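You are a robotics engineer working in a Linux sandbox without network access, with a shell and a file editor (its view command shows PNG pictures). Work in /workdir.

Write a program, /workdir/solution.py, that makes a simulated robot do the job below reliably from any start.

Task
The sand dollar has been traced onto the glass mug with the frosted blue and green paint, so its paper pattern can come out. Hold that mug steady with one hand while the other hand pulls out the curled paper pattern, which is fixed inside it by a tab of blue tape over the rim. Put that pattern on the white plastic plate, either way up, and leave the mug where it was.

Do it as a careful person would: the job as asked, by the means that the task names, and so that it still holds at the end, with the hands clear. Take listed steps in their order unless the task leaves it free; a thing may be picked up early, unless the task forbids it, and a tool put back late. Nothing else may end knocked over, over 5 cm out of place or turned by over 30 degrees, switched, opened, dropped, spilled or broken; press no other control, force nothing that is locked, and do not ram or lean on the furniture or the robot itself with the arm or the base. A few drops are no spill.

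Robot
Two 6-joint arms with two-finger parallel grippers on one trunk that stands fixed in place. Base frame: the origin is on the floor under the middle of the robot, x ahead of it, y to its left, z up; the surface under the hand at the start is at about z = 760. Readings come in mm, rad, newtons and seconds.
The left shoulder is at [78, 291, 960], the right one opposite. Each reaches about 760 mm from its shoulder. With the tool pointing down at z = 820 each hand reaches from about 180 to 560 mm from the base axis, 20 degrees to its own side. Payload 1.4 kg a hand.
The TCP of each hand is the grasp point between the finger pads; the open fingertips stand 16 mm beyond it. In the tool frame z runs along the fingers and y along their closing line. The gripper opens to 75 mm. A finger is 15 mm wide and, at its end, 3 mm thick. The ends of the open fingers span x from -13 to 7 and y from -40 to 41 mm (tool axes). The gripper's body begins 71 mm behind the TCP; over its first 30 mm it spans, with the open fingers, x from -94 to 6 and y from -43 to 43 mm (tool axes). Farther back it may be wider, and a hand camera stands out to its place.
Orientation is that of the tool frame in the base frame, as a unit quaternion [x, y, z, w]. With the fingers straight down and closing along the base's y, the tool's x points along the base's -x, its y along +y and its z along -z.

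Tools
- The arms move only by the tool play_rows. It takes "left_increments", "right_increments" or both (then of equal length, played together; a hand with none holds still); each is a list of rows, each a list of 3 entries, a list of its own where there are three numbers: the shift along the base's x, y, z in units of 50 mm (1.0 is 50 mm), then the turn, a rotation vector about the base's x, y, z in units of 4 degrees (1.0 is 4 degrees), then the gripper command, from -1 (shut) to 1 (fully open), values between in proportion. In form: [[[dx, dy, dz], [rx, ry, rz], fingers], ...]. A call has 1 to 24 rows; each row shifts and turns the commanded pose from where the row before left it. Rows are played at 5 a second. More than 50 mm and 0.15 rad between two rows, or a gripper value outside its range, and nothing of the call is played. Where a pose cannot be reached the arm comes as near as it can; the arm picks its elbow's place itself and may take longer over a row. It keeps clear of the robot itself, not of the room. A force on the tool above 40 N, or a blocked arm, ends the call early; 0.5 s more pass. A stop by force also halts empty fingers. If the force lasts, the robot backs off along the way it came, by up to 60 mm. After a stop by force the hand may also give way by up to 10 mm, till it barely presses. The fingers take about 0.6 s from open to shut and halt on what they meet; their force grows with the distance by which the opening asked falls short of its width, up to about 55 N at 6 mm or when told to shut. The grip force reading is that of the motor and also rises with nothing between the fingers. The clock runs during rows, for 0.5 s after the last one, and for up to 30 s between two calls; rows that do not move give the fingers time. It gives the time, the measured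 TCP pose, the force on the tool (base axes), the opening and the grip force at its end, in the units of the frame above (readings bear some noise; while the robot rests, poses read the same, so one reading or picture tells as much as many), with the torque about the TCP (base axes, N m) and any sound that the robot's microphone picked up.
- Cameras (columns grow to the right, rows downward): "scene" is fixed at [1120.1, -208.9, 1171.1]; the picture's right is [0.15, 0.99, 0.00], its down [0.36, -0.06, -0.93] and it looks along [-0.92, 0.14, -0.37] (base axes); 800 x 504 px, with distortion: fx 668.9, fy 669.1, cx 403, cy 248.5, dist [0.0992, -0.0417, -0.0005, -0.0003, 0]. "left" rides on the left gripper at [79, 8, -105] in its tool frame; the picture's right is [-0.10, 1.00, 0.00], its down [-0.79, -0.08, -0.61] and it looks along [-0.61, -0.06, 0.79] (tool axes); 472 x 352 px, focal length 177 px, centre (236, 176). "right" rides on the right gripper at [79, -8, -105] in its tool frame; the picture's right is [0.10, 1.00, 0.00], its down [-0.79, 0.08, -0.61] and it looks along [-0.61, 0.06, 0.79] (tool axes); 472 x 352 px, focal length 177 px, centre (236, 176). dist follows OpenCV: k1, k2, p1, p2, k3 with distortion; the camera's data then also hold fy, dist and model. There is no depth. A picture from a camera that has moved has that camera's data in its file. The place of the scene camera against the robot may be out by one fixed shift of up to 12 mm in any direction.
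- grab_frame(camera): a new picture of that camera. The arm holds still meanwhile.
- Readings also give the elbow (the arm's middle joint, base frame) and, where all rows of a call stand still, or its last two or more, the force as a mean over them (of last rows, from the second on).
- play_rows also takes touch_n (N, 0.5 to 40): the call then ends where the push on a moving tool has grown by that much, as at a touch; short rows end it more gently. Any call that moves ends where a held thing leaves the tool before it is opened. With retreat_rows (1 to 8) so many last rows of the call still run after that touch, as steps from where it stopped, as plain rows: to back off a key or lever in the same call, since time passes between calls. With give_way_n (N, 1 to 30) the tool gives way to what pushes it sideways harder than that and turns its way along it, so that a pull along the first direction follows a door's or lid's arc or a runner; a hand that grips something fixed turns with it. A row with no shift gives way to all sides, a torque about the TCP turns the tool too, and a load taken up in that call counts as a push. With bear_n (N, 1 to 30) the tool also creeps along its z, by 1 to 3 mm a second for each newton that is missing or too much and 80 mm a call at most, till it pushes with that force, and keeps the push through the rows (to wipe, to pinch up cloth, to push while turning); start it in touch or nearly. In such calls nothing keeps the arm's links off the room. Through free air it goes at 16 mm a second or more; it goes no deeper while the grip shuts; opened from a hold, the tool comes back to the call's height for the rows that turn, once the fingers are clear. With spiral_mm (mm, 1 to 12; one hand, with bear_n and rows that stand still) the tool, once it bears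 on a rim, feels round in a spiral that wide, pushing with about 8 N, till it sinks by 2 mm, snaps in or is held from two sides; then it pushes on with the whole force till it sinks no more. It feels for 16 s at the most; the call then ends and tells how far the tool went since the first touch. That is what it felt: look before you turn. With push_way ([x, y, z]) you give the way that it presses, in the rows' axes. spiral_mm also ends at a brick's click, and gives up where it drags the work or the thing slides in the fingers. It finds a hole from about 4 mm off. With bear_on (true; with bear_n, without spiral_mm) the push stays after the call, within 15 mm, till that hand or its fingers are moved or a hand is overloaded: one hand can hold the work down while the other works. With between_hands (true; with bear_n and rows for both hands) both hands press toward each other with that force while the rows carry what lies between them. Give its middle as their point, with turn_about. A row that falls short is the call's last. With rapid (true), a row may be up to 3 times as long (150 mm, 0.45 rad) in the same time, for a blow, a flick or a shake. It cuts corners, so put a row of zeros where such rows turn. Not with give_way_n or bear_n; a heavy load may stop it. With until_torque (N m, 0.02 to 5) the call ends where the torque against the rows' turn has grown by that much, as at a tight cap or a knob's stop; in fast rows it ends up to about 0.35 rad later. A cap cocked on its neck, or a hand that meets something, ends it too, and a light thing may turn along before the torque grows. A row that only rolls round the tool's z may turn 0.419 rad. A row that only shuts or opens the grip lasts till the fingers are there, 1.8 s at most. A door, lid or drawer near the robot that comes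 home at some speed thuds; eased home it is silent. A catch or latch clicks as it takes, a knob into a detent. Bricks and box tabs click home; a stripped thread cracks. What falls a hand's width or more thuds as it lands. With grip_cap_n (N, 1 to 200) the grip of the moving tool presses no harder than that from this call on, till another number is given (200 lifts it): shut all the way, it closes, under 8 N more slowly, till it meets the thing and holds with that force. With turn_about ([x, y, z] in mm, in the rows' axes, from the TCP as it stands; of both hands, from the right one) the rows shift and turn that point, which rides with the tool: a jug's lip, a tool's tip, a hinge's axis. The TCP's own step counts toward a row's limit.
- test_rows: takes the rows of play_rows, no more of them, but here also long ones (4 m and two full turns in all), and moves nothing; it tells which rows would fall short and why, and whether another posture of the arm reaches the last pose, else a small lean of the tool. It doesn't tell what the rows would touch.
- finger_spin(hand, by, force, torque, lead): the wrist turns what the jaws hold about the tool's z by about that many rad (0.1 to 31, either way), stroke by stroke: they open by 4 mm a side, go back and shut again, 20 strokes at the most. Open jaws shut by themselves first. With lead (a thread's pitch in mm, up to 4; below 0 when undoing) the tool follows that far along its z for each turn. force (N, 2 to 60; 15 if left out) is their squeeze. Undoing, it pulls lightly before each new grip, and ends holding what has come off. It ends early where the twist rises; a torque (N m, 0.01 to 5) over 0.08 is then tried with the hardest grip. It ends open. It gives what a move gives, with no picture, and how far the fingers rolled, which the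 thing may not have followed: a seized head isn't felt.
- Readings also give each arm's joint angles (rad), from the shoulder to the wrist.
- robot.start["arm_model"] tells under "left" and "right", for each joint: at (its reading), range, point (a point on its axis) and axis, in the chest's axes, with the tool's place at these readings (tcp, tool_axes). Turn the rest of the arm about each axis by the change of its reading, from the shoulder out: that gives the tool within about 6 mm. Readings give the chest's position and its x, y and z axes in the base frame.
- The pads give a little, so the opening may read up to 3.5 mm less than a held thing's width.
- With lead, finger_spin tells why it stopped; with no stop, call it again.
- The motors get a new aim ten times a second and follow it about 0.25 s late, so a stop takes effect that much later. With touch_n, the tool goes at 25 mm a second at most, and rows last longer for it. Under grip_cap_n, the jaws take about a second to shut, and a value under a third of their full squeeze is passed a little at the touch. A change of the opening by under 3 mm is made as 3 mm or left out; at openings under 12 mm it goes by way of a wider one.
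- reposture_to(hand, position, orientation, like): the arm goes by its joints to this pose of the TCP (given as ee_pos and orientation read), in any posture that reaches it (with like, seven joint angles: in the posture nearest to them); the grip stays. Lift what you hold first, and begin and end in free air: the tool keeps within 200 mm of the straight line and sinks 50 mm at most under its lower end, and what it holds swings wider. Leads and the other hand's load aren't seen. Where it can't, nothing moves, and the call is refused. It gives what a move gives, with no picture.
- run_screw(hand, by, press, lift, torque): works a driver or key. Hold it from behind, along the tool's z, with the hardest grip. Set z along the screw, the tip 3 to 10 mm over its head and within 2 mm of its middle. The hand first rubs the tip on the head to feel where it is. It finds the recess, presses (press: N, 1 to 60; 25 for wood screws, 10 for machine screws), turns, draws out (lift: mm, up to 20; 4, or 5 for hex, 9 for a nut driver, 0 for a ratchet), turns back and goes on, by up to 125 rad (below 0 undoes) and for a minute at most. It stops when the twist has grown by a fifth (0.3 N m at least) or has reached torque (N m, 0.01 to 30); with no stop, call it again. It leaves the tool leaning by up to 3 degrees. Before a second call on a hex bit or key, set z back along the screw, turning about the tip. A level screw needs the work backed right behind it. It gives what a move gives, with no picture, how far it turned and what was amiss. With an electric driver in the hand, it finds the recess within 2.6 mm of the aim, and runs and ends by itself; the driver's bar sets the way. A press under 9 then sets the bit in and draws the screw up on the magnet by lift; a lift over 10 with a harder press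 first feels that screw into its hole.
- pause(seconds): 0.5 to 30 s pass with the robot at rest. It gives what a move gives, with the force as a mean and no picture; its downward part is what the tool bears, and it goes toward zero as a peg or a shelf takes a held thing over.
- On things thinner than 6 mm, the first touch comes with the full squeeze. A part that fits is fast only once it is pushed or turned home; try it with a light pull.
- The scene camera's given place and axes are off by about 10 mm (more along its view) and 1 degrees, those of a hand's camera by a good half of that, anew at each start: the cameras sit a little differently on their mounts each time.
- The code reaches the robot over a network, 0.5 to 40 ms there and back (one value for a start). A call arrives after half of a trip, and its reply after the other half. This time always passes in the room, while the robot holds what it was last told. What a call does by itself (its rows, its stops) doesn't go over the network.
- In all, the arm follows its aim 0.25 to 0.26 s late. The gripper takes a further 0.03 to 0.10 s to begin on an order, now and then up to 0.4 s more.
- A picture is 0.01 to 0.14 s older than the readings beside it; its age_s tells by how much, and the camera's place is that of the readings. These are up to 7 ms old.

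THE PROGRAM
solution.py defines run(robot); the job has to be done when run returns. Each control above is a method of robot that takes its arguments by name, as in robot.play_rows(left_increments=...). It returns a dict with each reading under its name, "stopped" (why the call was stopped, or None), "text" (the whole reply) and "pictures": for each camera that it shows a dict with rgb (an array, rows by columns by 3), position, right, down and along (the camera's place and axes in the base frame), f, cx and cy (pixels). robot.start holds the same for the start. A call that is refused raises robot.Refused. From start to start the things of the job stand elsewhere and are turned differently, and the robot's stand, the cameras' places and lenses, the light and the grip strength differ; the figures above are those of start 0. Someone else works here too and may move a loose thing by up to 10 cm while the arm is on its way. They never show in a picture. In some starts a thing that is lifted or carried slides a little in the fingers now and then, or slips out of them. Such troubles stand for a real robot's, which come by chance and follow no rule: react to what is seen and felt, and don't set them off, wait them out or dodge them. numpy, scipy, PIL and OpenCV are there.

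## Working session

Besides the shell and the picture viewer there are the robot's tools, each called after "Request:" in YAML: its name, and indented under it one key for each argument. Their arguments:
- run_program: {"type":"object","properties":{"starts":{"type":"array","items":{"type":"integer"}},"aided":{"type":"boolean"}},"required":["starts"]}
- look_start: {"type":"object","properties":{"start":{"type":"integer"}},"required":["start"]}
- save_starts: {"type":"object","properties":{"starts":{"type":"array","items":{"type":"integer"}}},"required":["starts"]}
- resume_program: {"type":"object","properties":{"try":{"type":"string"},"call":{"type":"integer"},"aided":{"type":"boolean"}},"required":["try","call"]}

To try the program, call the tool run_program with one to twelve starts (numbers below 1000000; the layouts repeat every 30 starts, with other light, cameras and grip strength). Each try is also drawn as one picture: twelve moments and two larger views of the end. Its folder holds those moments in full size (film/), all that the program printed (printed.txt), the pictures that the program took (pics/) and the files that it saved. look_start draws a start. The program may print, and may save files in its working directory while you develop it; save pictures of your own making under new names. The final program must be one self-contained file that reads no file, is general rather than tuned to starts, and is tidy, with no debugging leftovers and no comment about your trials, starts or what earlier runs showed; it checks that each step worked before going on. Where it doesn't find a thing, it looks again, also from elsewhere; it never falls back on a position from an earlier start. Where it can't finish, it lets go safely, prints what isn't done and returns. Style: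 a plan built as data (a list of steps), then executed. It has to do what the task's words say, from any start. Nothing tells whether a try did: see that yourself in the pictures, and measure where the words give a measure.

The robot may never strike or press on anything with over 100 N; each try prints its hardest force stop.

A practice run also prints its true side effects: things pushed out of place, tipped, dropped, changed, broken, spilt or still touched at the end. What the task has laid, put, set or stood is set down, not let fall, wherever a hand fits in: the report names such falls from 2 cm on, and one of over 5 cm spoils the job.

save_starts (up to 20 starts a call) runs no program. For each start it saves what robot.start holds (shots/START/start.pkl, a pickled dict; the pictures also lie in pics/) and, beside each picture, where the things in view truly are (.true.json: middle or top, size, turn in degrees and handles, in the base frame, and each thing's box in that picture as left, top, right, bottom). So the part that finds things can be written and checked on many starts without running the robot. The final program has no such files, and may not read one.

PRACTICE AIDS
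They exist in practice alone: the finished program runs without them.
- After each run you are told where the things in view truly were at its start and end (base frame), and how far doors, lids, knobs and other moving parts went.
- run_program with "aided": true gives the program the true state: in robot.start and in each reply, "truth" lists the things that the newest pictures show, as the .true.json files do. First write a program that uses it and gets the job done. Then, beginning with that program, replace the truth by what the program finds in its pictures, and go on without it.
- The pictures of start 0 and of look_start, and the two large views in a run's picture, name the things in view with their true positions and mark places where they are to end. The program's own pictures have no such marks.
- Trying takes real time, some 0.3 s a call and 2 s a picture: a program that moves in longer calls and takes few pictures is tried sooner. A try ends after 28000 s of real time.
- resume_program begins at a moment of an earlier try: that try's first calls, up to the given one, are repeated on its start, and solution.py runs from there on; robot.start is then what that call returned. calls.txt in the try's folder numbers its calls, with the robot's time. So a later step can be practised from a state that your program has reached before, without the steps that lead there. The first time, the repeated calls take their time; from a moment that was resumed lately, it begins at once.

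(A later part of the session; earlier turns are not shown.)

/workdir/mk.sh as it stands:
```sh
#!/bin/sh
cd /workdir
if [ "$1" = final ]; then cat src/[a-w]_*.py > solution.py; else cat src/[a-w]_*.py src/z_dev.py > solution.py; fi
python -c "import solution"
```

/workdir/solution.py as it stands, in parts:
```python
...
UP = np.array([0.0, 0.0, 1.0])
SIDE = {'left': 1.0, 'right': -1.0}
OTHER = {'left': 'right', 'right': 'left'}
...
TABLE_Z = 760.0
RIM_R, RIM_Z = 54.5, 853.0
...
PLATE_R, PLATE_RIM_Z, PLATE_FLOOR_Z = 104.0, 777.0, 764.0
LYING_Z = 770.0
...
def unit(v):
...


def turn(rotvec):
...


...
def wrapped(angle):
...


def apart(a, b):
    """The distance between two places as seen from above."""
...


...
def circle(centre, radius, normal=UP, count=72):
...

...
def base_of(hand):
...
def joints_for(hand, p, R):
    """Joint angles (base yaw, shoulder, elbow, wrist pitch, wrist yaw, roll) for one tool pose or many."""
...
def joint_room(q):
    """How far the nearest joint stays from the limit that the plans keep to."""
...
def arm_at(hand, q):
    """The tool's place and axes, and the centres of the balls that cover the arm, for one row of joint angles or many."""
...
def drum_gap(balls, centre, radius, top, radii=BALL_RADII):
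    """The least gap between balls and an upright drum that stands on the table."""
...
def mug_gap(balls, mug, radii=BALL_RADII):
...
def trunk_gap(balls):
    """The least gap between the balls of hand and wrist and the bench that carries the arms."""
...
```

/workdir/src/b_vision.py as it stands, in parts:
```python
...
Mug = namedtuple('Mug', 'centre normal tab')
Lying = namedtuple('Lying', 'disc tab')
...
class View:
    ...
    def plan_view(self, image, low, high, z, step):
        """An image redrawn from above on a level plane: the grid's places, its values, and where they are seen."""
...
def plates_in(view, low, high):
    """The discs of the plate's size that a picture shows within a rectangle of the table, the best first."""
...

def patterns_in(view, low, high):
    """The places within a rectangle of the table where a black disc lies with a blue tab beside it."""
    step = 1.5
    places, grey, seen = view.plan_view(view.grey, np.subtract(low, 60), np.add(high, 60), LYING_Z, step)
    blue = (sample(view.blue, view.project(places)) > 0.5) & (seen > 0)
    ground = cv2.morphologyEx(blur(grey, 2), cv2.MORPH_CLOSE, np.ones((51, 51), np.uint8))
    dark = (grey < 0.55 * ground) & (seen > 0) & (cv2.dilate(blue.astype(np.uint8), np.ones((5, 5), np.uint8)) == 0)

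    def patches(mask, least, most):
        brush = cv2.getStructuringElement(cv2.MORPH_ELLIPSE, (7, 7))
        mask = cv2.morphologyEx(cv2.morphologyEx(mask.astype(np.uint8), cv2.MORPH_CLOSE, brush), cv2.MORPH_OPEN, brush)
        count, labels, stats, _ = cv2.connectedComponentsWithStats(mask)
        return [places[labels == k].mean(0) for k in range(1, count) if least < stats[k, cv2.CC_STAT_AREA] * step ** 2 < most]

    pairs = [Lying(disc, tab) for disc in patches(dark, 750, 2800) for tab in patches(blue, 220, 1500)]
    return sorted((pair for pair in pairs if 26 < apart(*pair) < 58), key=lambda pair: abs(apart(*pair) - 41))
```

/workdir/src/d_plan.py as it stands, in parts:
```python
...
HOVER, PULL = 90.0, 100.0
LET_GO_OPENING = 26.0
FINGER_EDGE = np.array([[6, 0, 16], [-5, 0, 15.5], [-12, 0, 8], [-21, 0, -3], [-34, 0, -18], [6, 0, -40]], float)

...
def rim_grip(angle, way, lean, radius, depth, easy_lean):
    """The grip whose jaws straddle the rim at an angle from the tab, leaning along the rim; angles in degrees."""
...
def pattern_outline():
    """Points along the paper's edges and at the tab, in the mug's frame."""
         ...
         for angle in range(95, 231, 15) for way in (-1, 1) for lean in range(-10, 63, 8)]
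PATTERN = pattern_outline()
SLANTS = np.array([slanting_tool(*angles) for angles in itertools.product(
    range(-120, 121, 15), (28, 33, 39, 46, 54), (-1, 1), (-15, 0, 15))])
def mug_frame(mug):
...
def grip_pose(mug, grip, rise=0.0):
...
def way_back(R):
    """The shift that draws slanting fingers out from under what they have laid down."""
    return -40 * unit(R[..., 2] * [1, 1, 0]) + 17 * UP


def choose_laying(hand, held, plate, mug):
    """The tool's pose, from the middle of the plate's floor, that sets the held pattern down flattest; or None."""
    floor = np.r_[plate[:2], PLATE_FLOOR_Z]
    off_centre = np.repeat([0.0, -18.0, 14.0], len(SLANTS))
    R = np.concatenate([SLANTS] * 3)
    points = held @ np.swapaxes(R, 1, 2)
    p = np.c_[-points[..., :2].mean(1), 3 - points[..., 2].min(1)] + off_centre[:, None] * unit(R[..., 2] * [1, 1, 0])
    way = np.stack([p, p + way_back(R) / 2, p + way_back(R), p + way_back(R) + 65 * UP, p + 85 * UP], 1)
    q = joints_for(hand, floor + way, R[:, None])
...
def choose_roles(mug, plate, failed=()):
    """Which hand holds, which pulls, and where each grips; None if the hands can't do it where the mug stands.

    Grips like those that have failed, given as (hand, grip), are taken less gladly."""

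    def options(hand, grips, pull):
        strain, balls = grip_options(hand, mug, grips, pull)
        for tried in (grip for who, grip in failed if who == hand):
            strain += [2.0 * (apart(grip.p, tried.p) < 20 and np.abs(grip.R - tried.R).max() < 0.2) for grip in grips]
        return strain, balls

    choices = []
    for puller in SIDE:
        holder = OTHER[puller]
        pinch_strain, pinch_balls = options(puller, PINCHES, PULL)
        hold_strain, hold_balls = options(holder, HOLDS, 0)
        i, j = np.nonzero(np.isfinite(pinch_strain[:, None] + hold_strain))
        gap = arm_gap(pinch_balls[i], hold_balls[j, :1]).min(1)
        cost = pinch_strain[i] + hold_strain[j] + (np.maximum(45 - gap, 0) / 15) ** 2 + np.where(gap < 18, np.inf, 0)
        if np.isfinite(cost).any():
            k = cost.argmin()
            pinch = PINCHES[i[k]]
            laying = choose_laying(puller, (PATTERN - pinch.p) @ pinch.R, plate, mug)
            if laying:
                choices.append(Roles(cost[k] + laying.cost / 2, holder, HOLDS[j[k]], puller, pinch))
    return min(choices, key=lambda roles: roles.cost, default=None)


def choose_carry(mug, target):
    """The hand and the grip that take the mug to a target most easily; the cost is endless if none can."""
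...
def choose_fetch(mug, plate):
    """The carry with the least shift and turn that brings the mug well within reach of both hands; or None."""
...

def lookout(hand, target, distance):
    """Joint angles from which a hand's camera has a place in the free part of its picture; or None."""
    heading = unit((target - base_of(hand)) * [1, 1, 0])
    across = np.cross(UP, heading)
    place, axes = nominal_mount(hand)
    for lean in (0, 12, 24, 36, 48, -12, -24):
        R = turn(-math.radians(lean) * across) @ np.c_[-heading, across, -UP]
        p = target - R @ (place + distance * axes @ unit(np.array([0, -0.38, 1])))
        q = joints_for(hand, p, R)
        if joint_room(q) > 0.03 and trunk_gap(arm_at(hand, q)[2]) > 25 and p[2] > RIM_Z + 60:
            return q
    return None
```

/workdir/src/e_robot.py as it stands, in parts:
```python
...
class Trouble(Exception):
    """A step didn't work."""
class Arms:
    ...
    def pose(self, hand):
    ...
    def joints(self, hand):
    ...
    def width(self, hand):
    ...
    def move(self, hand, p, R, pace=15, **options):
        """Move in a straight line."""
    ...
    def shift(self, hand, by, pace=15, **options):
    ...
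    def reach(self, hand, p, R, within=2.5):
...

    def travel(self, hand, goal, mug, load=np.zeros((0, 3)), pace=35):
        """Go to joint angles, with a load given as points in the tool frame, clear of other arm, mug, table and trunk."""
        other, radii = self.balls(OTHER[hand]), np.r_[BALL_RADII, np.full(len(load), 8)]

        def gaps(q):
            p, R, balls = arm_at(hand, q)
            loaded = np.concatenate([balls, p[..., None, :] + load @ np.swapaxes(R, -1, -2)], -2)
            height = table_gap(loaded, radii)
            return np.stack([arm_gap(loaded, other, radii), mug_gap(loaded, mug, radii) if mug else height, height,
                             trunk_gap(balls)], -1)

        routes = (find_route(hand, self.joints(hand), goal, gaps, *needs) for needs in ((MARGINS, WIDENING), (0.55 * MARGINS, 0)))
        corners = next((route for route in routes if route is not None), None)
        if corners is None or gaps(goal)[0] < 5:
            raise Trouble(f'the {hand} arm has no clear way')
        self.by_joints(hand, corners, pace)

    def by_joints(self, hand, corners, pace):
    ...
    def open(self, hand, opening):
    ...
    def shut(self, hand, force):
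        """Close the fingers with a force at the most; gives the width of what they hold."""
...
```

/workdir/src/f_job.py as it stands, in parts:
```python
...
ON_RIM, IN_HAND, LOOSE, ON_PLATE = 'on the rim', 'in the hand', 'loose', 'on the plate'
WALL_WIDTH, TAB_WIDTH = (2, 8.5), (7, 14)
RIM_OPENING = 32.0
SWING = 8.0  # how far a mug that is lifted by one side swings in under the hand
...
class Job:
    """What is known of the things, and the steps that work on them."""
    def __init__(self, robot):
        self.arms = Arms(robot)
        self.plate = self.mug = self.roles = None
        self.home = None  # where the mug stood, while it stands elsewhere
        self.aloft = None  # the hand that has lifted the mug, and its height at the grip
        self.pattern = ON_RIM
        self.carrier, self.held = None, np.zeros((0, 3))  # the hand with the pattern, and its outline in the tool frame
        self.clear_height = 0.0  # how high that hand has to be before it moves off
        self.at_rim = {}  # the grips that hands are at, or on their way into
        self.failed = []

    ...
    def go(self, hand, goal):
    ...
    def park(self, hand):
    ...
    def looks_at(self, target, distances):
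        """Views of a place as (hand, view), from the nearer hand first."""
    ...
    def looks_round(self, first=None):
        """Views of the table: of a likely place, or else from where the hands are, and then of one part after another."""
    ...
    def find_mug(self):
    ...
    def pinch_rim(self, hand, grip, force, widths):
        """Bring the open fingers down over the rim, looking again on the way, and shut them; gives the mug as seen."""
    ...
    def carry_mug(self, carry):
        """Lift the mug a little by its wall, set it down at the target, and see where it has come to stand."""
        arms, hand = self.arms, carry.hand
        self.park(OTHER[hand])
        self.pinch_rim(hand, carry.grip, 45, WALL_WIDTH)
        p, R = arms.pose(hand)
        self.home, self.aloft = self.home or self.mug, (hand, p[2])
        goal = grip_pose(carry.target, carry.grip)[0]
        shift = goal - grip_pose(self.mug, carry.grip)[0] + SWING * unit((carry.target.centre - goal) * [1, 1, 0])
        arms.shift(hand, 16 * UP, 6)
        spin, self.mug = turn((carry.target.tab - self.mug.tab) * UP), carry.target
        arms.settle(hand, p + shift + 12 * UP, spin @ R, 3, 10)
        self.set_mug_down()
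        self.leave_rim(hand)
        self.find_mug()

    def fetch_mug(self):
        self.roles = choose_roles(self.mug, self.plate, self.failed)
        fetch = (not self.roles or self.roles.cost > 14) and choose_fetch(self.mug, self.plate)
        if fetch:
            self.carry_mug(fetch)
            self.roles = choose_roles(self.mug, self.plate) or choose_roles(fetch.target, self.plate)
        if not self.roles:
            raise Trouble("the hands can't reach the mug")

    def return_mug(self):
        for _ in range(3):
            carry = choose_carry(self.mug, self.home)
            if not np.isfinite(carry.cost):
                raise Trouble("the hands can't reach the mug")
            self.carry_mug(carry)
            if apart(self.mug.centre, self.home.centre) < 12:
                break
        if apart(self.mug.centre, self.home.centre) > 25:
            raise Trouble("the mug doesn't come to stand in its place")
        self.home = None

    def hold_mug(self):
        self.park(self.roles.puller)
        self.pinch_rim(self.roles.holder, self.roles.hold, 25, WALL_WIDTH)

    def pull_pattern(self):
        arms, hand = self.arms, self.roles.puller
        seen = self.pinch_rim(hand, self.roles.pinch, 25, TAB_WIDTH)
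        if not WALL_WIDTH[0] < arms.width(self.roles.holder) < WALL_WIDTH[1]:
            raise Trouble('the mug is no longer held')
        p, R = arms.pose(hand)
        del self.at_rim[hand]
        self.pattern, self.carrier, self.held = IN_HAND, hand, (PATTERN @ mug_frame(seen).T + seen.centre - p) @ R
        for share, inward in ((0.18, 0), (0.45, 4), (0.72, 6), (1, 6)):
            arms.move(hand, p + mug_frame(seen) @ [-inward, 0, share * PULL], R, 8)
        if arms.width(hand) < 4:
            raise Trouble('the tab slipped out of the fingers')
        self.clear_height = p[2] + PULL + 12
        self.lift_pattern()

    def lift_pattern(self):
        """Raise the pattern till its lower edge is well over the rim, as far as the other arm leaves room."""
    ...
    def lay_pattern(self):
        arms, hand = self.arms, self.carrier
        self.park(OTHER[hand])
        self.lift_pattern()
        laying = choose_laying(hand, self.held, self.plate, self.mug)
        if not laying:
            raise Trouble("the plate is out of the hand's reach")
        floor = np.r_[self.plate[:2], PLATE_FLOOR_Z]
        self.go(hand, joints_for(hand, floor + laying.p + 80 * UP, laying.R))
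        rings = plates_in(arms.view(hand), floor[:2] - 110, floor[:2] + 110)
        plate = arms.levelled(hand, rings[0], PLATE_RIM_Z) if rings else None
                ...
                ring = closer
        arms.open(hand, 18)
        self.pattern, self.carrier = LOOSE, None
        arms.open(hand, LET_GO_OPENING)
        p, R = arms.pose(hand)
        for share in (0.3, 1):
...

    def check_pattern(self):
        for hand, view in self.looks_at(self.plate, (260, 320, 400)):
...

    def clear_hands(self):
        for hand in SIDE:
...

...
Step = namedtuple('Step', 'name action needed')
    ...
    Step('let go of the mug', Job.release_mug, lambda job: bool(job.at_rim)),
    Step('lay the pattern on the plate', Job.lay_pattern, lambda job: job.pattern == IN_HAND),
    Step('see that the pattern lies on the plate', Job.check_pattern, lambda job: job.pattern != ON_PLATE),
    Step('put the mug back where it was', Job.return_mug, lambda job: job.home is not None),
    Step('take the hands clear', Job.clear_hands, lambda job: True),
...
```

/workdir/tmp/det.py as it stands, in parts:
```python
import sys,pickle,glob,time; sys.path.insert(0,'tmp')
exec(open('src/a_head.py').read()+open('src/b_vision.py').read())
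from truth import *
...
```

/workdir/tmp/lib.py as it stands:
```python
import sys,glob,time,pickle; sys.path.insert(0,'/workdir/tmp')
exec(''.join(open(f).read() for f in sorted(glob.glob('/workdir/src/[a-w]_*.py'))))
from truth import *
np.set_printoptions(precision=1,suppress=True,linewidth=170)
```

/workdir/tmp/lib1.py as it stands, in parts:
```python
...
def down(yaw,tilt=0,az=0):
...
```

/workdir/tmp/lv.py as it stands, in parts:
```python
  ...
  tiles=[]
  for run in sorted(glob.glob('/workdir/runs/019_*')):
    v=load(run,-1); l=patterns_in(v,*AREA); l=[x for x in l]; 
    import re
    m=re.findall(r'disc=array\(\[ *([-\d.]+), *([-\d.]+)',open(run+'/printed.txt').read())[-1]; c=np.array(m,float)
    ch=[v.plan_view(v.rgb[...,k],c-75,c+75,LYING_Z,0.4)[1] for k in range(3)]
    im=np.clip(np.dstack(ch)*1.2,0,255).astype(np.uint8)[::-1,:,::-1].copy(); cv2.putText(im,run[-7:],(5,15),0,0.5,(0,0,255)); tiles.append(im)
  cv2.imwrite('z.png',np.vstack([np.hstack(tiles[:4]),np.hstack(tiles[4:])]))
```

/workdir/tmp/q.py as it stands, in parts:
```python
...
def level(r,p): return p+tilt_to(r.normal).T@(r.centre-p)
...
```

View /workdir/tmp/z.png

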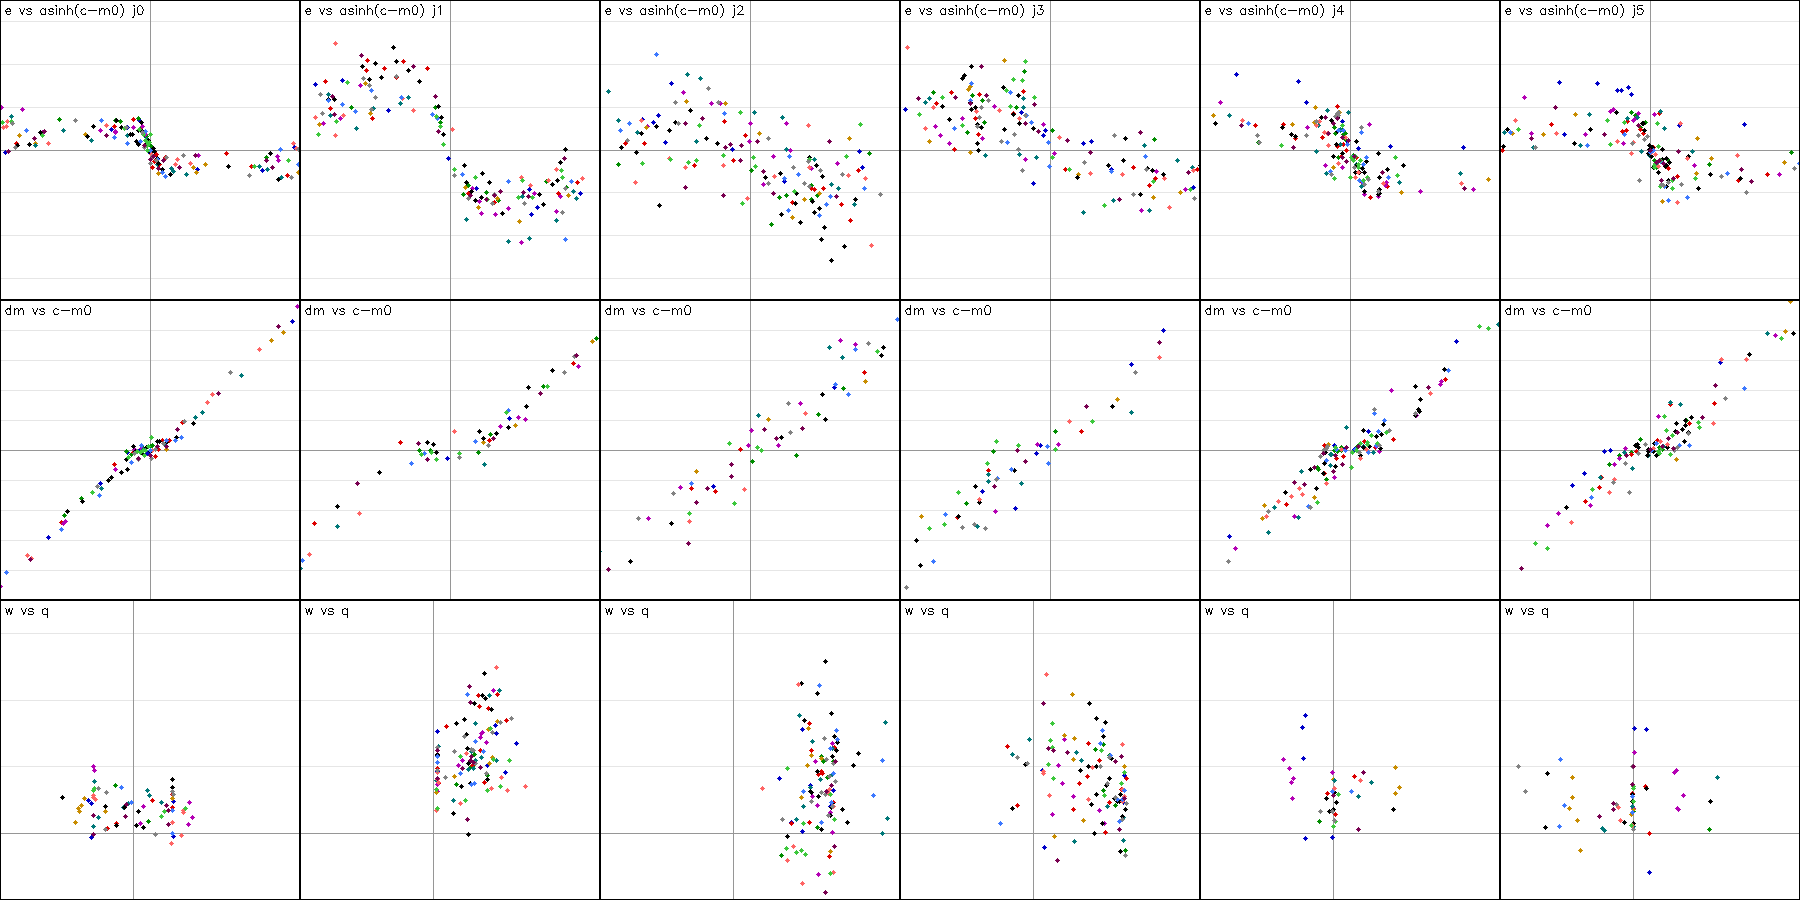

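```bash
cd /workdir/tmp && ls -d ../runs/019_* && sed -i "s#glob.glob('/workdir/runs/019_\*')#glob.glob('/workdir/runs/019_start*')#; s#open(run+'/printed.txt')#open(run+'/full.txt')#" lv.py && tail -3 ../runs/019_start0/full.txt && python3 - <<'E'
s=open('lv.py').read()
s=s.replace("m=re.findall(r'disc=array\\(\\[ *([-\\d.]+), *([-\\d.]+)'","m=re.findall(r'disc=array\\(\\[ *([-\\d.]+) *, *([-\\d.]+)'")
open('lv.py','w').write(s)
E
python3 lv.py
```

```text
../runs/019_start0
../runs/019_start11
../runs/019_start16
../runs/019_start22
../runs/019_start24
../runs/019_start28
../runs/019_start4
../runs/019_start8
           t65 joints left 2 at [425.2  49.  921.2] miss [ 0.3 -0.1 -0.1]
       patterns #13 [Lying(disc=array([431.9,  16.1, 770. ]), tab=array([396.7,  21.4, 770. ]))]
[Lying(disc=array([431.9,  16.1, 770. ]), tab=array([396.7,  21.4, 770. ]))]Traceback (most recent call last):
  File "/workdir/tmp/lv.py", line 13, in <module>
    cv2.imwrite('z.png',np.vstack([np.hstack(tiles[:4]),np.hstack(tiles[4:])]))
                        ~~~~~~~~~^^^^^^^^^^^^^^^^^^^^^^^^^^^^^^^^^^^^^^^^^^^^^
    return _nx.concatenate(arrs, 0, dtype=dtype, casting=casting)
           ~~~~~~~~~~~~~~~^^^^^^^^^^^^^^^^^^^^^^^^^^^^^^^^^^^^^^^
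ValueError: all the input array dimensions except for the concatenation axis must match exactly, but along dimension 1, the array at index 0 has size 1500 and the array at index 1 has size 1501
```

View /workdir/tmp/z.png

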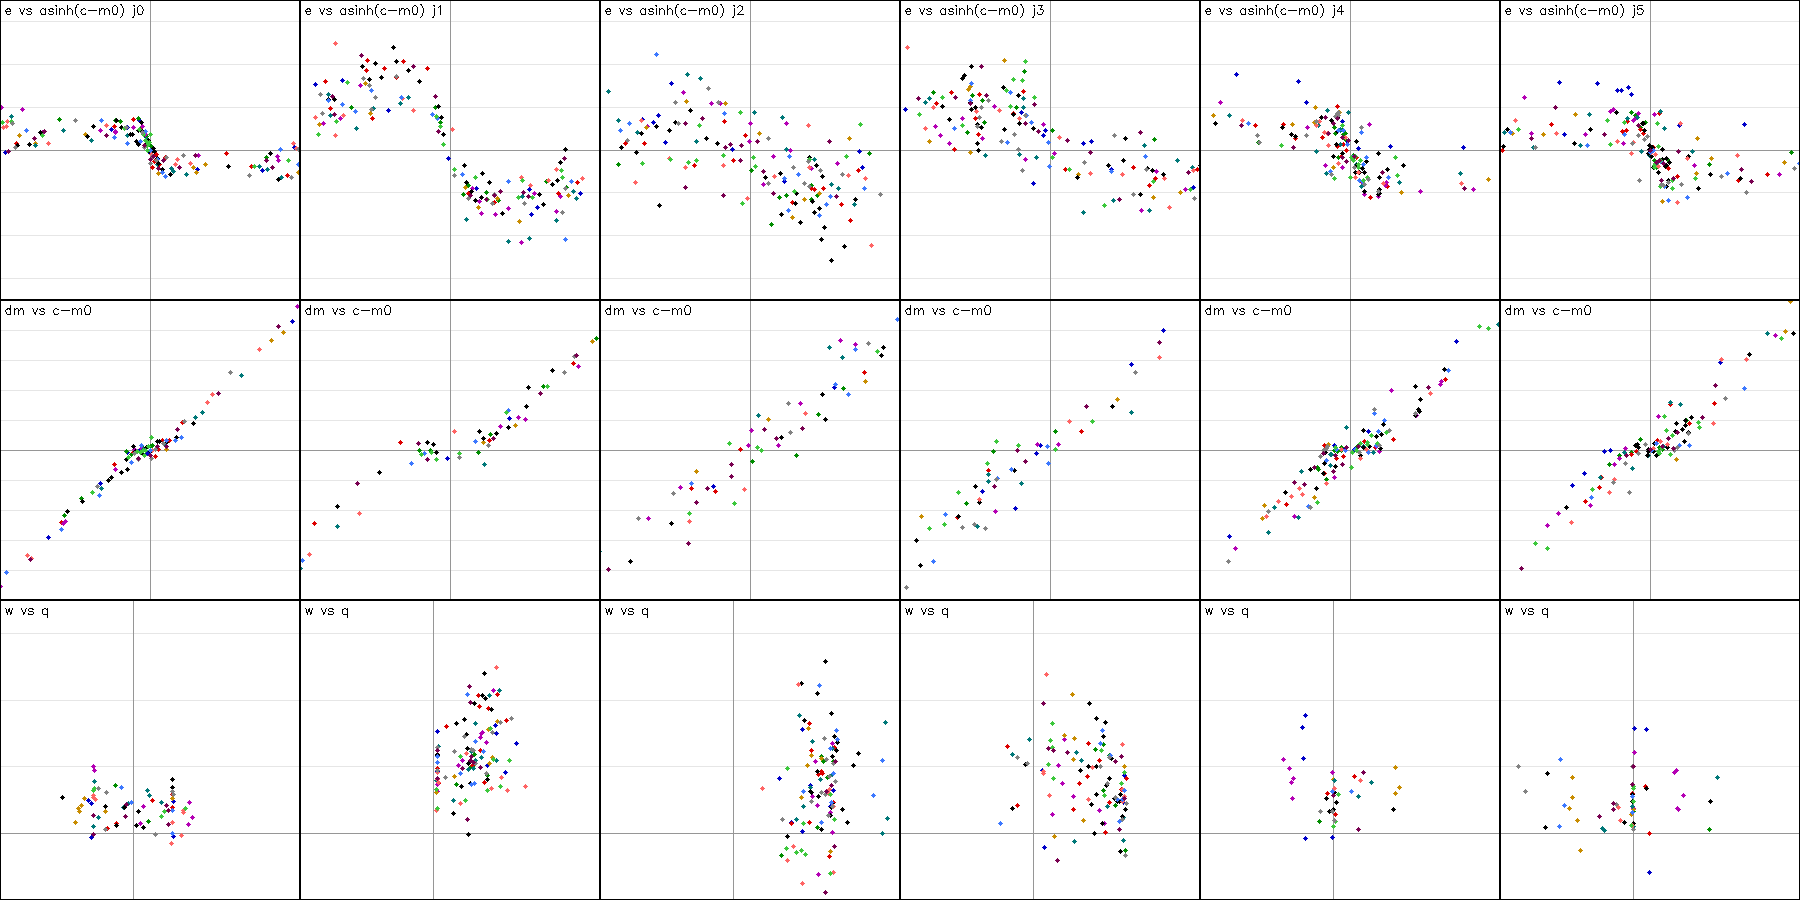

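```bash
cd /workdir/tmp && sed -i 's/\[::-1,:,::-1\].copy()/[:374,:374][::-1,:,::-1].copy()/' lv.py && python3 lv.py && echo ok
```

```text
ok
```

View /workdir/tmp/z.png

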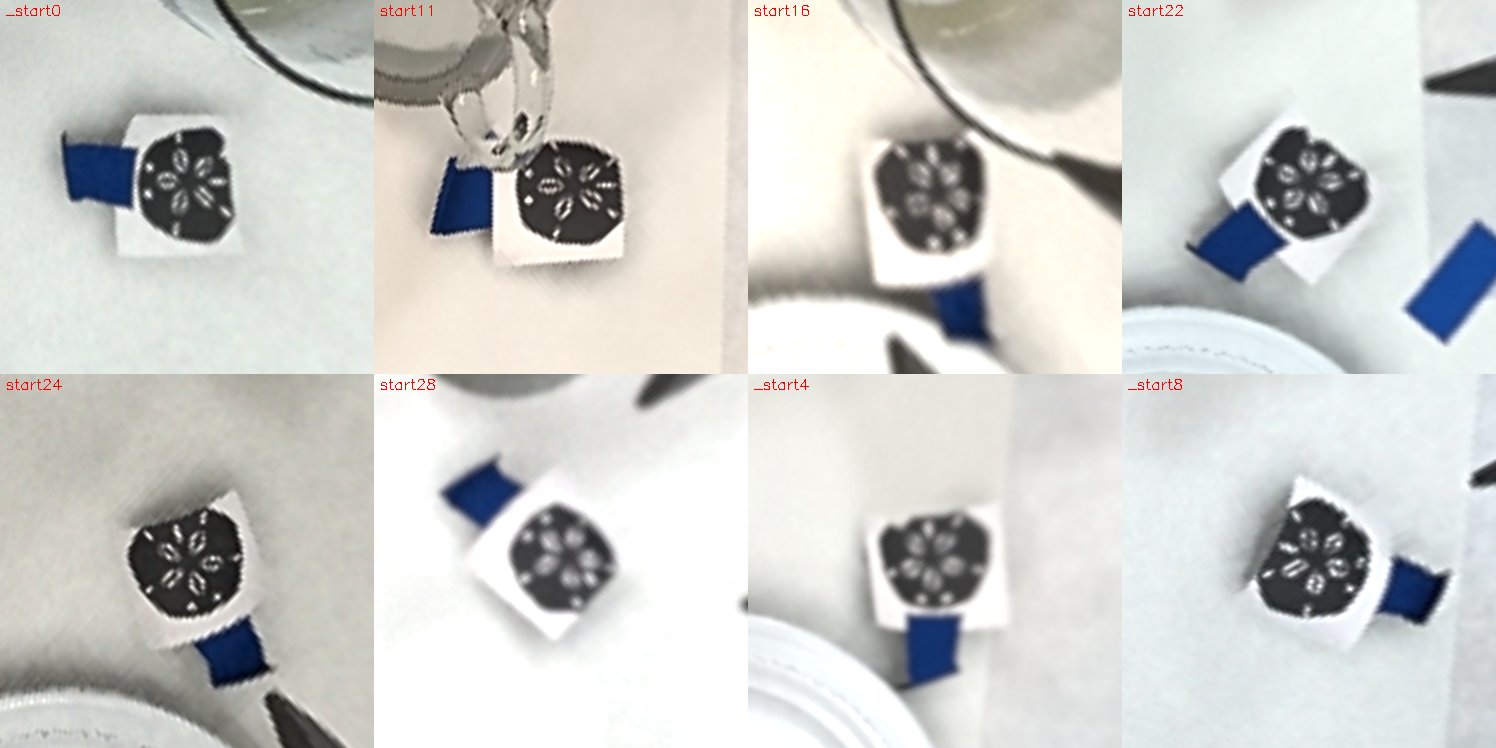

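```bash
cd /workdir && python3 - <<'E'
def sub(path, old, new):
    s=open(path).read(); assert s.count(old)==1,(path,old,s.count(old)); open(path,'w').write(s.replace(old,new))
# ---- planning
sub('src/d_plan.py',"LET_GO_OPENING = 26.0\n","")
sub('src/d_plan.py',"PATTERN = pattern_outline()\n","PICKS = [rim_grip(0, way, lean, 0, LYING_Z - TABLE_Z, 10) for way in (-1, 1) for lean in range(-20, 41, 10)]\nPATTERN = pattern_outline()\n")
sub('src/d_plan.py','''    """The shift that draws slanting fingers out from under what they have laid down."""
    return -40 * unit(R[..., 2] * [1, 1, 0]) + 17 * UP


def choose_laying(hand, held, plate, mug):
    """The tool's pose, from the middle of the plate's floor, that sets the held pattern down flattest; or None."""
    floor = np.r_[plate[:2], PLATE_FLOOR_Z]
    off_centre = np.repeat([0.0, -18.0, 14.0], len(SLANTS))
    R = np.concatenate([SLANTS] * 3)
    points = held @ np.swapaxes(R, 1, 2)
    p = np.c_[-points[..., :2].mean(1), 3 - points[..., 2].min(1)] + off_centre[:, None] * unit(R[..., 2] * [1, 1, 0])
''','''    """The shift that takes the fingers off what they have laid down: backward as well where one is under it."""
    return -40 * heading_of(R) * (np.abs(R[..., 2, 1:2]) > 0.3) + 17 * UP


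def heading_of(R):
    return unit(R[..., 2] * [1, 1, 0] + [1e-6, 0, 0])


def choose_laying(hand, held, tools, plate, mug):
    """The pose, from the middle of the plate's floor and with one of the given axes, that lays the pattern flattest; or None."""
    floor = np.r_[plate[:2], PLATE_FLOOR_Z]
    off_centre = np.repeat([0.0, -18.0, 14.0], len(tools))
    R = np.concatenate([tools] * 3)
    points = held @ np.swapaxes(R, 1, 2)
    p = np.c_[-points[..., :2].mean(1), 3 - points[..., 2].min(1)] + off_centre[:, None] * heading_of(R)
''')
sub('src/d_plan.py',"choose_laying(puller, (PATTERN - pinch.p) @ pinch.R, plate, mug)","choose_laying(puller, (PATTERN - pinch.p) @ pinch.R, SLANTS, plate, mug)")
sub('src/d_plan.py','''def lookout(hand''','''def tab_spot(lying):
    """The place and bearing at which the jaws close on the sides of a lying pattern's tab, given as for a rim."""
    outward = unit(lying.tab - lying.disc)
    return Mug(lying.tab + 4 * outward, UP, math.atan2(outward[0], -outward[1]))


def flat_load(lying, p, R):
    """A lying pattern's outline in the frame of a tool that takes it, and the tool's axes that keep it level."""
    outline = circle(lying.disc - (LYING_Z - TABLE_Z) * UP, 34, count=8)
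    return (outline - p) @ R, turn(np.outer(np.radians(range(0, 360, 15)), UP)) @ R


def choose_pick(lying, plate, mug):
    """The hand and the grip that take a lying pattern to the plate, clear of mug and plate; or None."""
    picks = []
    for hand, grip in itertools.product(SIDE, PICKS):
        p, R = grip_pose(tab_spot(lying), grip)
        q = joints_for(hand, p + np.outer([0, 45, HOVER], grip.way_in), np.array([R] * 3))
        balls = arm_at(hand, q)[2]
        clear = min(mug_gap(balls, mug).min() - 5, drum_gap(balls, plate, PLATE_R, PLATE_RIM_Z).min() + 12, trunk_gap(balls).min())
        if clear > 0 and joint_room(q).min() > 0.03 and choose_laying(hand, *flat_load(lying, p, R), plate, mug):
            picks.append((grip.strain + max(30 - clear, 0) / 8 + apart(p, base_of(hand)) / 200, hand, grip))
    return min(picks, key=lambda pick: pick[0])[1:] if picks else None


def lookout(hand''')

# ---- vision
sub('src/b_vision.py','''def patterns_in(view, low, high):
    """The places within a rectangle of the table where a black disc lies with a blue tab beside it."""
    step = 1.5
    places, grey, seen = view.plan_view(view.grey, np.subtract(low, 60), np.add(high, 60), LYING_Z, step)
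''','''def tape_near(view, place):
    """The middle of the blue tape that lies near a place and at its height, or None."""
    places, blue, seen = view.plan_view(view.blue, place[:2] - 30, place[:2] + 30, place[2], 1.0)
    tape = (blue * seen > 0.5) & (np.linalg.norm(places - place, axis=-1) < 30)
    return places[tape].mean(0) if tape.sum() > 150 else None


def patterns_in(view, low, high):
    """The places within a rectangle of the table where a black disc lies with a blue tab beside it."""
    step = 1.5
    places, grey, seen = view.plan_view(view.grey, np.subtract(low, 60), np.add(high, 60), LYING_Z, step)
''')

# ---- job
s=open('src/f_job.py').read()
def rep(old,new):
    global s
    assert s.count(old)==1,(old,s.count(old)); s=s.replace(old,new)
rep("WALL_WIDTH, TAB_WIDTH = (2, 8.5), (7, 14)\nRIM_OPENING = 32.0","WALL_WIDTH, TAB_WIDTH, TAB_BREADTH = (2, 8.5), (7, 14), (16, 36)\nRIM_OPENING, PICK_OPENING = 32.0, 48.0")
rep('''        self.home = None  # where the mug stood, while it stands elsewhere
''','''        self.home, self.fetched = None, False  # where the mug stood when first gripped, and whether it's been carried off
''')
rep('''        self.carrier, self.held = None, np.zeros((0, 3))  # the hand with the pattern, and its outline in the tool frame
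''','''        self.carrier, self.held = None, np.zeros((0, 3))  # the hand with the pattern, and its outline in the tool frame
        self.tools = SLANTS  # the tool's axes with which it can be laid down
        self.last_at = None  # where the pattern last was, once it's loose
''')
rep("        self.home, self.aloft = self.home or self.mug, (hand, p[2])\n","        self.home, self.fetched, self.aloft = self.home or self.mug, True, (hand, p[2])\n")
rep('''        fetch = (not self.roles or self.roles.cost > 14) and choose_fetch(self.mug, self.plate)
''','''        awkward = not self.roles or self.roles.cost > 16 or len(self.failed) > 1 and self.roles.cost > 7.5
        fetch = awkward and choose_fetch(self.mug, self.plate)
''')
a=s.index('    def return_mug(self):'); b=s.index('    def hold_mug(self):')
s=s[:a]+'''    def return_mug(self):
        """See that the mug stands where it did, and carry it back if it doesn't."""
        if not self.fetched:
            self.find_mug()
        for allowed in (12 if self.fetched else 30, 12, 20):
            carry = choose_carry(self.mug, self.home)
            if apart(self.mug.centre, self.home.centre) < allowed and abs(wrapped(self.mug.tab - self.home.tab)) < 0.3:
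                break
            if not np.isfinite(carry.cost):
                raise Trouble("the hands can't reach the mug")
            self.carry_mug(carry)
        if apart(self.mug.centre, self.home.centre) > 30:
            raise Trouble("the mug doesn't come to stand in its place")
        self.home, self.fetched = None, False

'''+s[b:]
rep('''        self.pinch_rim(self.roles.holder, self.roles.hold, 25, WALL_WIDTH)
''','''        self.pinch_rim(self.roles.holder, self.roles.hold, 25, WALL_WIDTH)
        self.home = self.home or self.mug
''')
rep('''        self.pattern, self.carrier, self.held = IN_HAND, hand, (PATTERN @ mug_frame(seen).T + seen.centre - p) @ R
''','''        self.pattern, self.carrier, self.clear_height = IN_HAND, hand, p[2] + PULL + 12
        self.held, self.tools = (PATTERN @ mug_frame(seen).T + seen.centre - p) @ R, SLANTS
''')
rep("        self.clear_height = p[2] + PULL + 12\n","")
rep("choose_laying(hand, self.held, self.plate, self.mug)","choose_laying(hand, self.held, self.tools, self.plate, self.mug)")
rep('''        arms.open(hand, 18)
        self.pattern, self.carrier = LOOSE, None
        arms.open(hand, LET_GO_OPENING)
''','''        self.pattern, self.carrier, self.last_at = LOOSE, None, self.plate
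        for _ in range(2):
            arms.open(hand, arms.width(hand) + 8)
''')
a=s.index('    def check_pattern(self):'); b=s.index('    def clear_hands(self):')
s=s[:a]+'''    def pattern_seen(self, view, near, within):
        """The loose pattern within a distance of a place, unless it's in the mug; or None."""
        return next((lying for lying in patterns_in(view, near[:2] - within, near[:2] + within)
                     if apart(lying.disc, near) < within and apart(lying.disc, self.mug.centre) > 55), None)

    def check_pattern(self):
        for _, view in self.looks_at(self.plate, (260, 320, 400)):
            for ring in plates_in(view, self.plate[:2] - 110, self.plate[:2] + 110):
                lying = self.pattern_seen(view, ring.centre, 100)
                if lying and apart((lying.disc + lying.tab) / 2, ring.centre) < 70:
                    self.pattern = ON_PLATE
                    return
        raise Trouble("the pattern isn't to be seen on the plate")

    def find_pattern(self):
        """Look for the loose pattern round where it last was; gives how it lies and the plate's middle in the same view."""
        near = self.mug.centre if self.last_at is None else self.last_at
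        for _, view in itertools.chain(self.looks_at(np.r_[near[:2], LYING_Z], (320, 400)), self.looks_round(self.plate)):
            glimpse = self.pattern_seen(view, near, 260)
            for _, close in self.looks_at(glimpse.disc, (240, 300, 380)) if glimpse else ():
                lying = self.pattern_seen(close, glimpse.disc, 60)
                if lying:
                    return lying
        raise Trouble("the pattern isn't to be seen")

    def pick_pattern_up(self):
        """Take a pattern that has fallen beside the plate by the sides of its tab."""
        arms, lying = self.arms, self.find_pattern()
        self.last_at = lying.disc
        if apart((lying.disc + lying.tab) / 2, self.plate) < 65:
            return
        pick = choose_pick(lying, self.plate, self.mug)
        if not pick:
            raise Trouble("the fingers can't get at the pattern")
        hand, grip = pick
        self.park(OTHER[hand])
        arms.openings[hand] = 75.0
        self.go(hand, joints_for(hand, *grip_pose(tab_spot(lying), grip, HOVER)))
        lying = self.pattern_seen(arms.view(hand), lying.disc, 45) or lying
        arms.openings[hand] = PICK_OPENING
        p, R = grip_pose(tab_spot(lying), grip)
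        arms.reach(hand, p + 6 * unit(lying.tab - lying.disc) + 32 * UP, R, 4)
        arms.feel_down(hand, p[2] - 22)
        rise = (arms.pose(hand)[0][2] - p[2]) * UP
        tab = tape_near(arms.view(hand), lying.tab + rise)
        if tab is None:
            raise Trouble("the pattern's tab isn't between the fingers")
        lying = Lying(lying.disc + tab - lying.tab, tab)
        arms.reach(hand, grip_pose(tab_spot(lying), grip)[0] + 3 * UP, R)
        if not TAB_BREADTH[0] < arms.shut(hand, 6) < TAB_BREADTH[1]:
            arms.open(hand, PICK_OPENING)
            raise Trouble("the fingers missed the pattern's tab")
        self.pattern, self.carrier, self.clear_height = IN_HAND, hand, RIM_Z + 50
        self.held, self.tools = flat_load(lying, *arms.pose(hand))
        arms.shift(hand, 60 * grip.way_in, 10)

'''+s[b:]
rep('''            self.pattern, self.carrier = LOOSE, None
        self.failed''','''            self.pattern, self.carrier, self.last_at = LOOSE, None, self.arms.pose(self.carrier)[0]
        self.failed''')
rep('''    Step('lay the pattern on the plate',''','''    Step('pick the fallen pattern up', Job.pick_pattern_up, lambda job: job.pattern == LOOSE),
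    Step('lay the pattern on the plate',''')
rep("Step('put the mug back where it was'","Step('leave the mug where it was'")
rep('''"""Look for the loose pattern round where it last was; gives how it lies and the plate's middle in the same view."""''','''"""Look for the loose pattern round where it last was."""''')
open('src/f_job.py','w').write(s)
sub('src/e_robot.py','''    def travel(self''','''    def feel_down(self, hand, lowest):
        """Lower a hand in short steps till something holds it up, or to a height."""
        p, R = self.pose(hand)
        for height in np.arange(p[2] - 7, lowest - 6, -7):
            if self.move(hand, np.r_[p[:2], height], R, 4, touch_n=14) or self.pose(hand)[0][2] > height + 6:
                break

    def travel(self''')
E
cat > tmp/drop2.py <<'E'

# ---- experiment: let the pattern go on the way, once
_done=[]
def _drop(job):
    if _done: return job.lay_pattern()
    _done.append(1)
    arms,hand=job.arms,job.carrier
    job.park(OTHER[hand]); job.lift_pattern()
    rng=np.random.default_rng(int(abs(arms.pose(hand)[0]).sum()*10))
    laying=choose_laying(hand,job.held,job.tools,job.plate,job.mug); floor=np.r_[job.plate[:2],PLATE_FLOOR_Z]
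    goal=joints_for(hand,floor+laying.p+190*UP,laying.R); q=arms.joints(hand); share=rng.uniform(0.3,0.6)
    arms.by_joints(hand,[q,q+share*(goal-q)],20)
    arms.open(hand,40); arms.shift(hand,30*UP); arms.shut(hand,25)
    raise Trouble('let go on purpose')
PLAN=[s._replace(action=_drop) if s.name.startswith('lay') else s for s in PLAN]
E
./mk.sh; cat tmp/drop2.py >> solution.py
```

```text
(no output)
```

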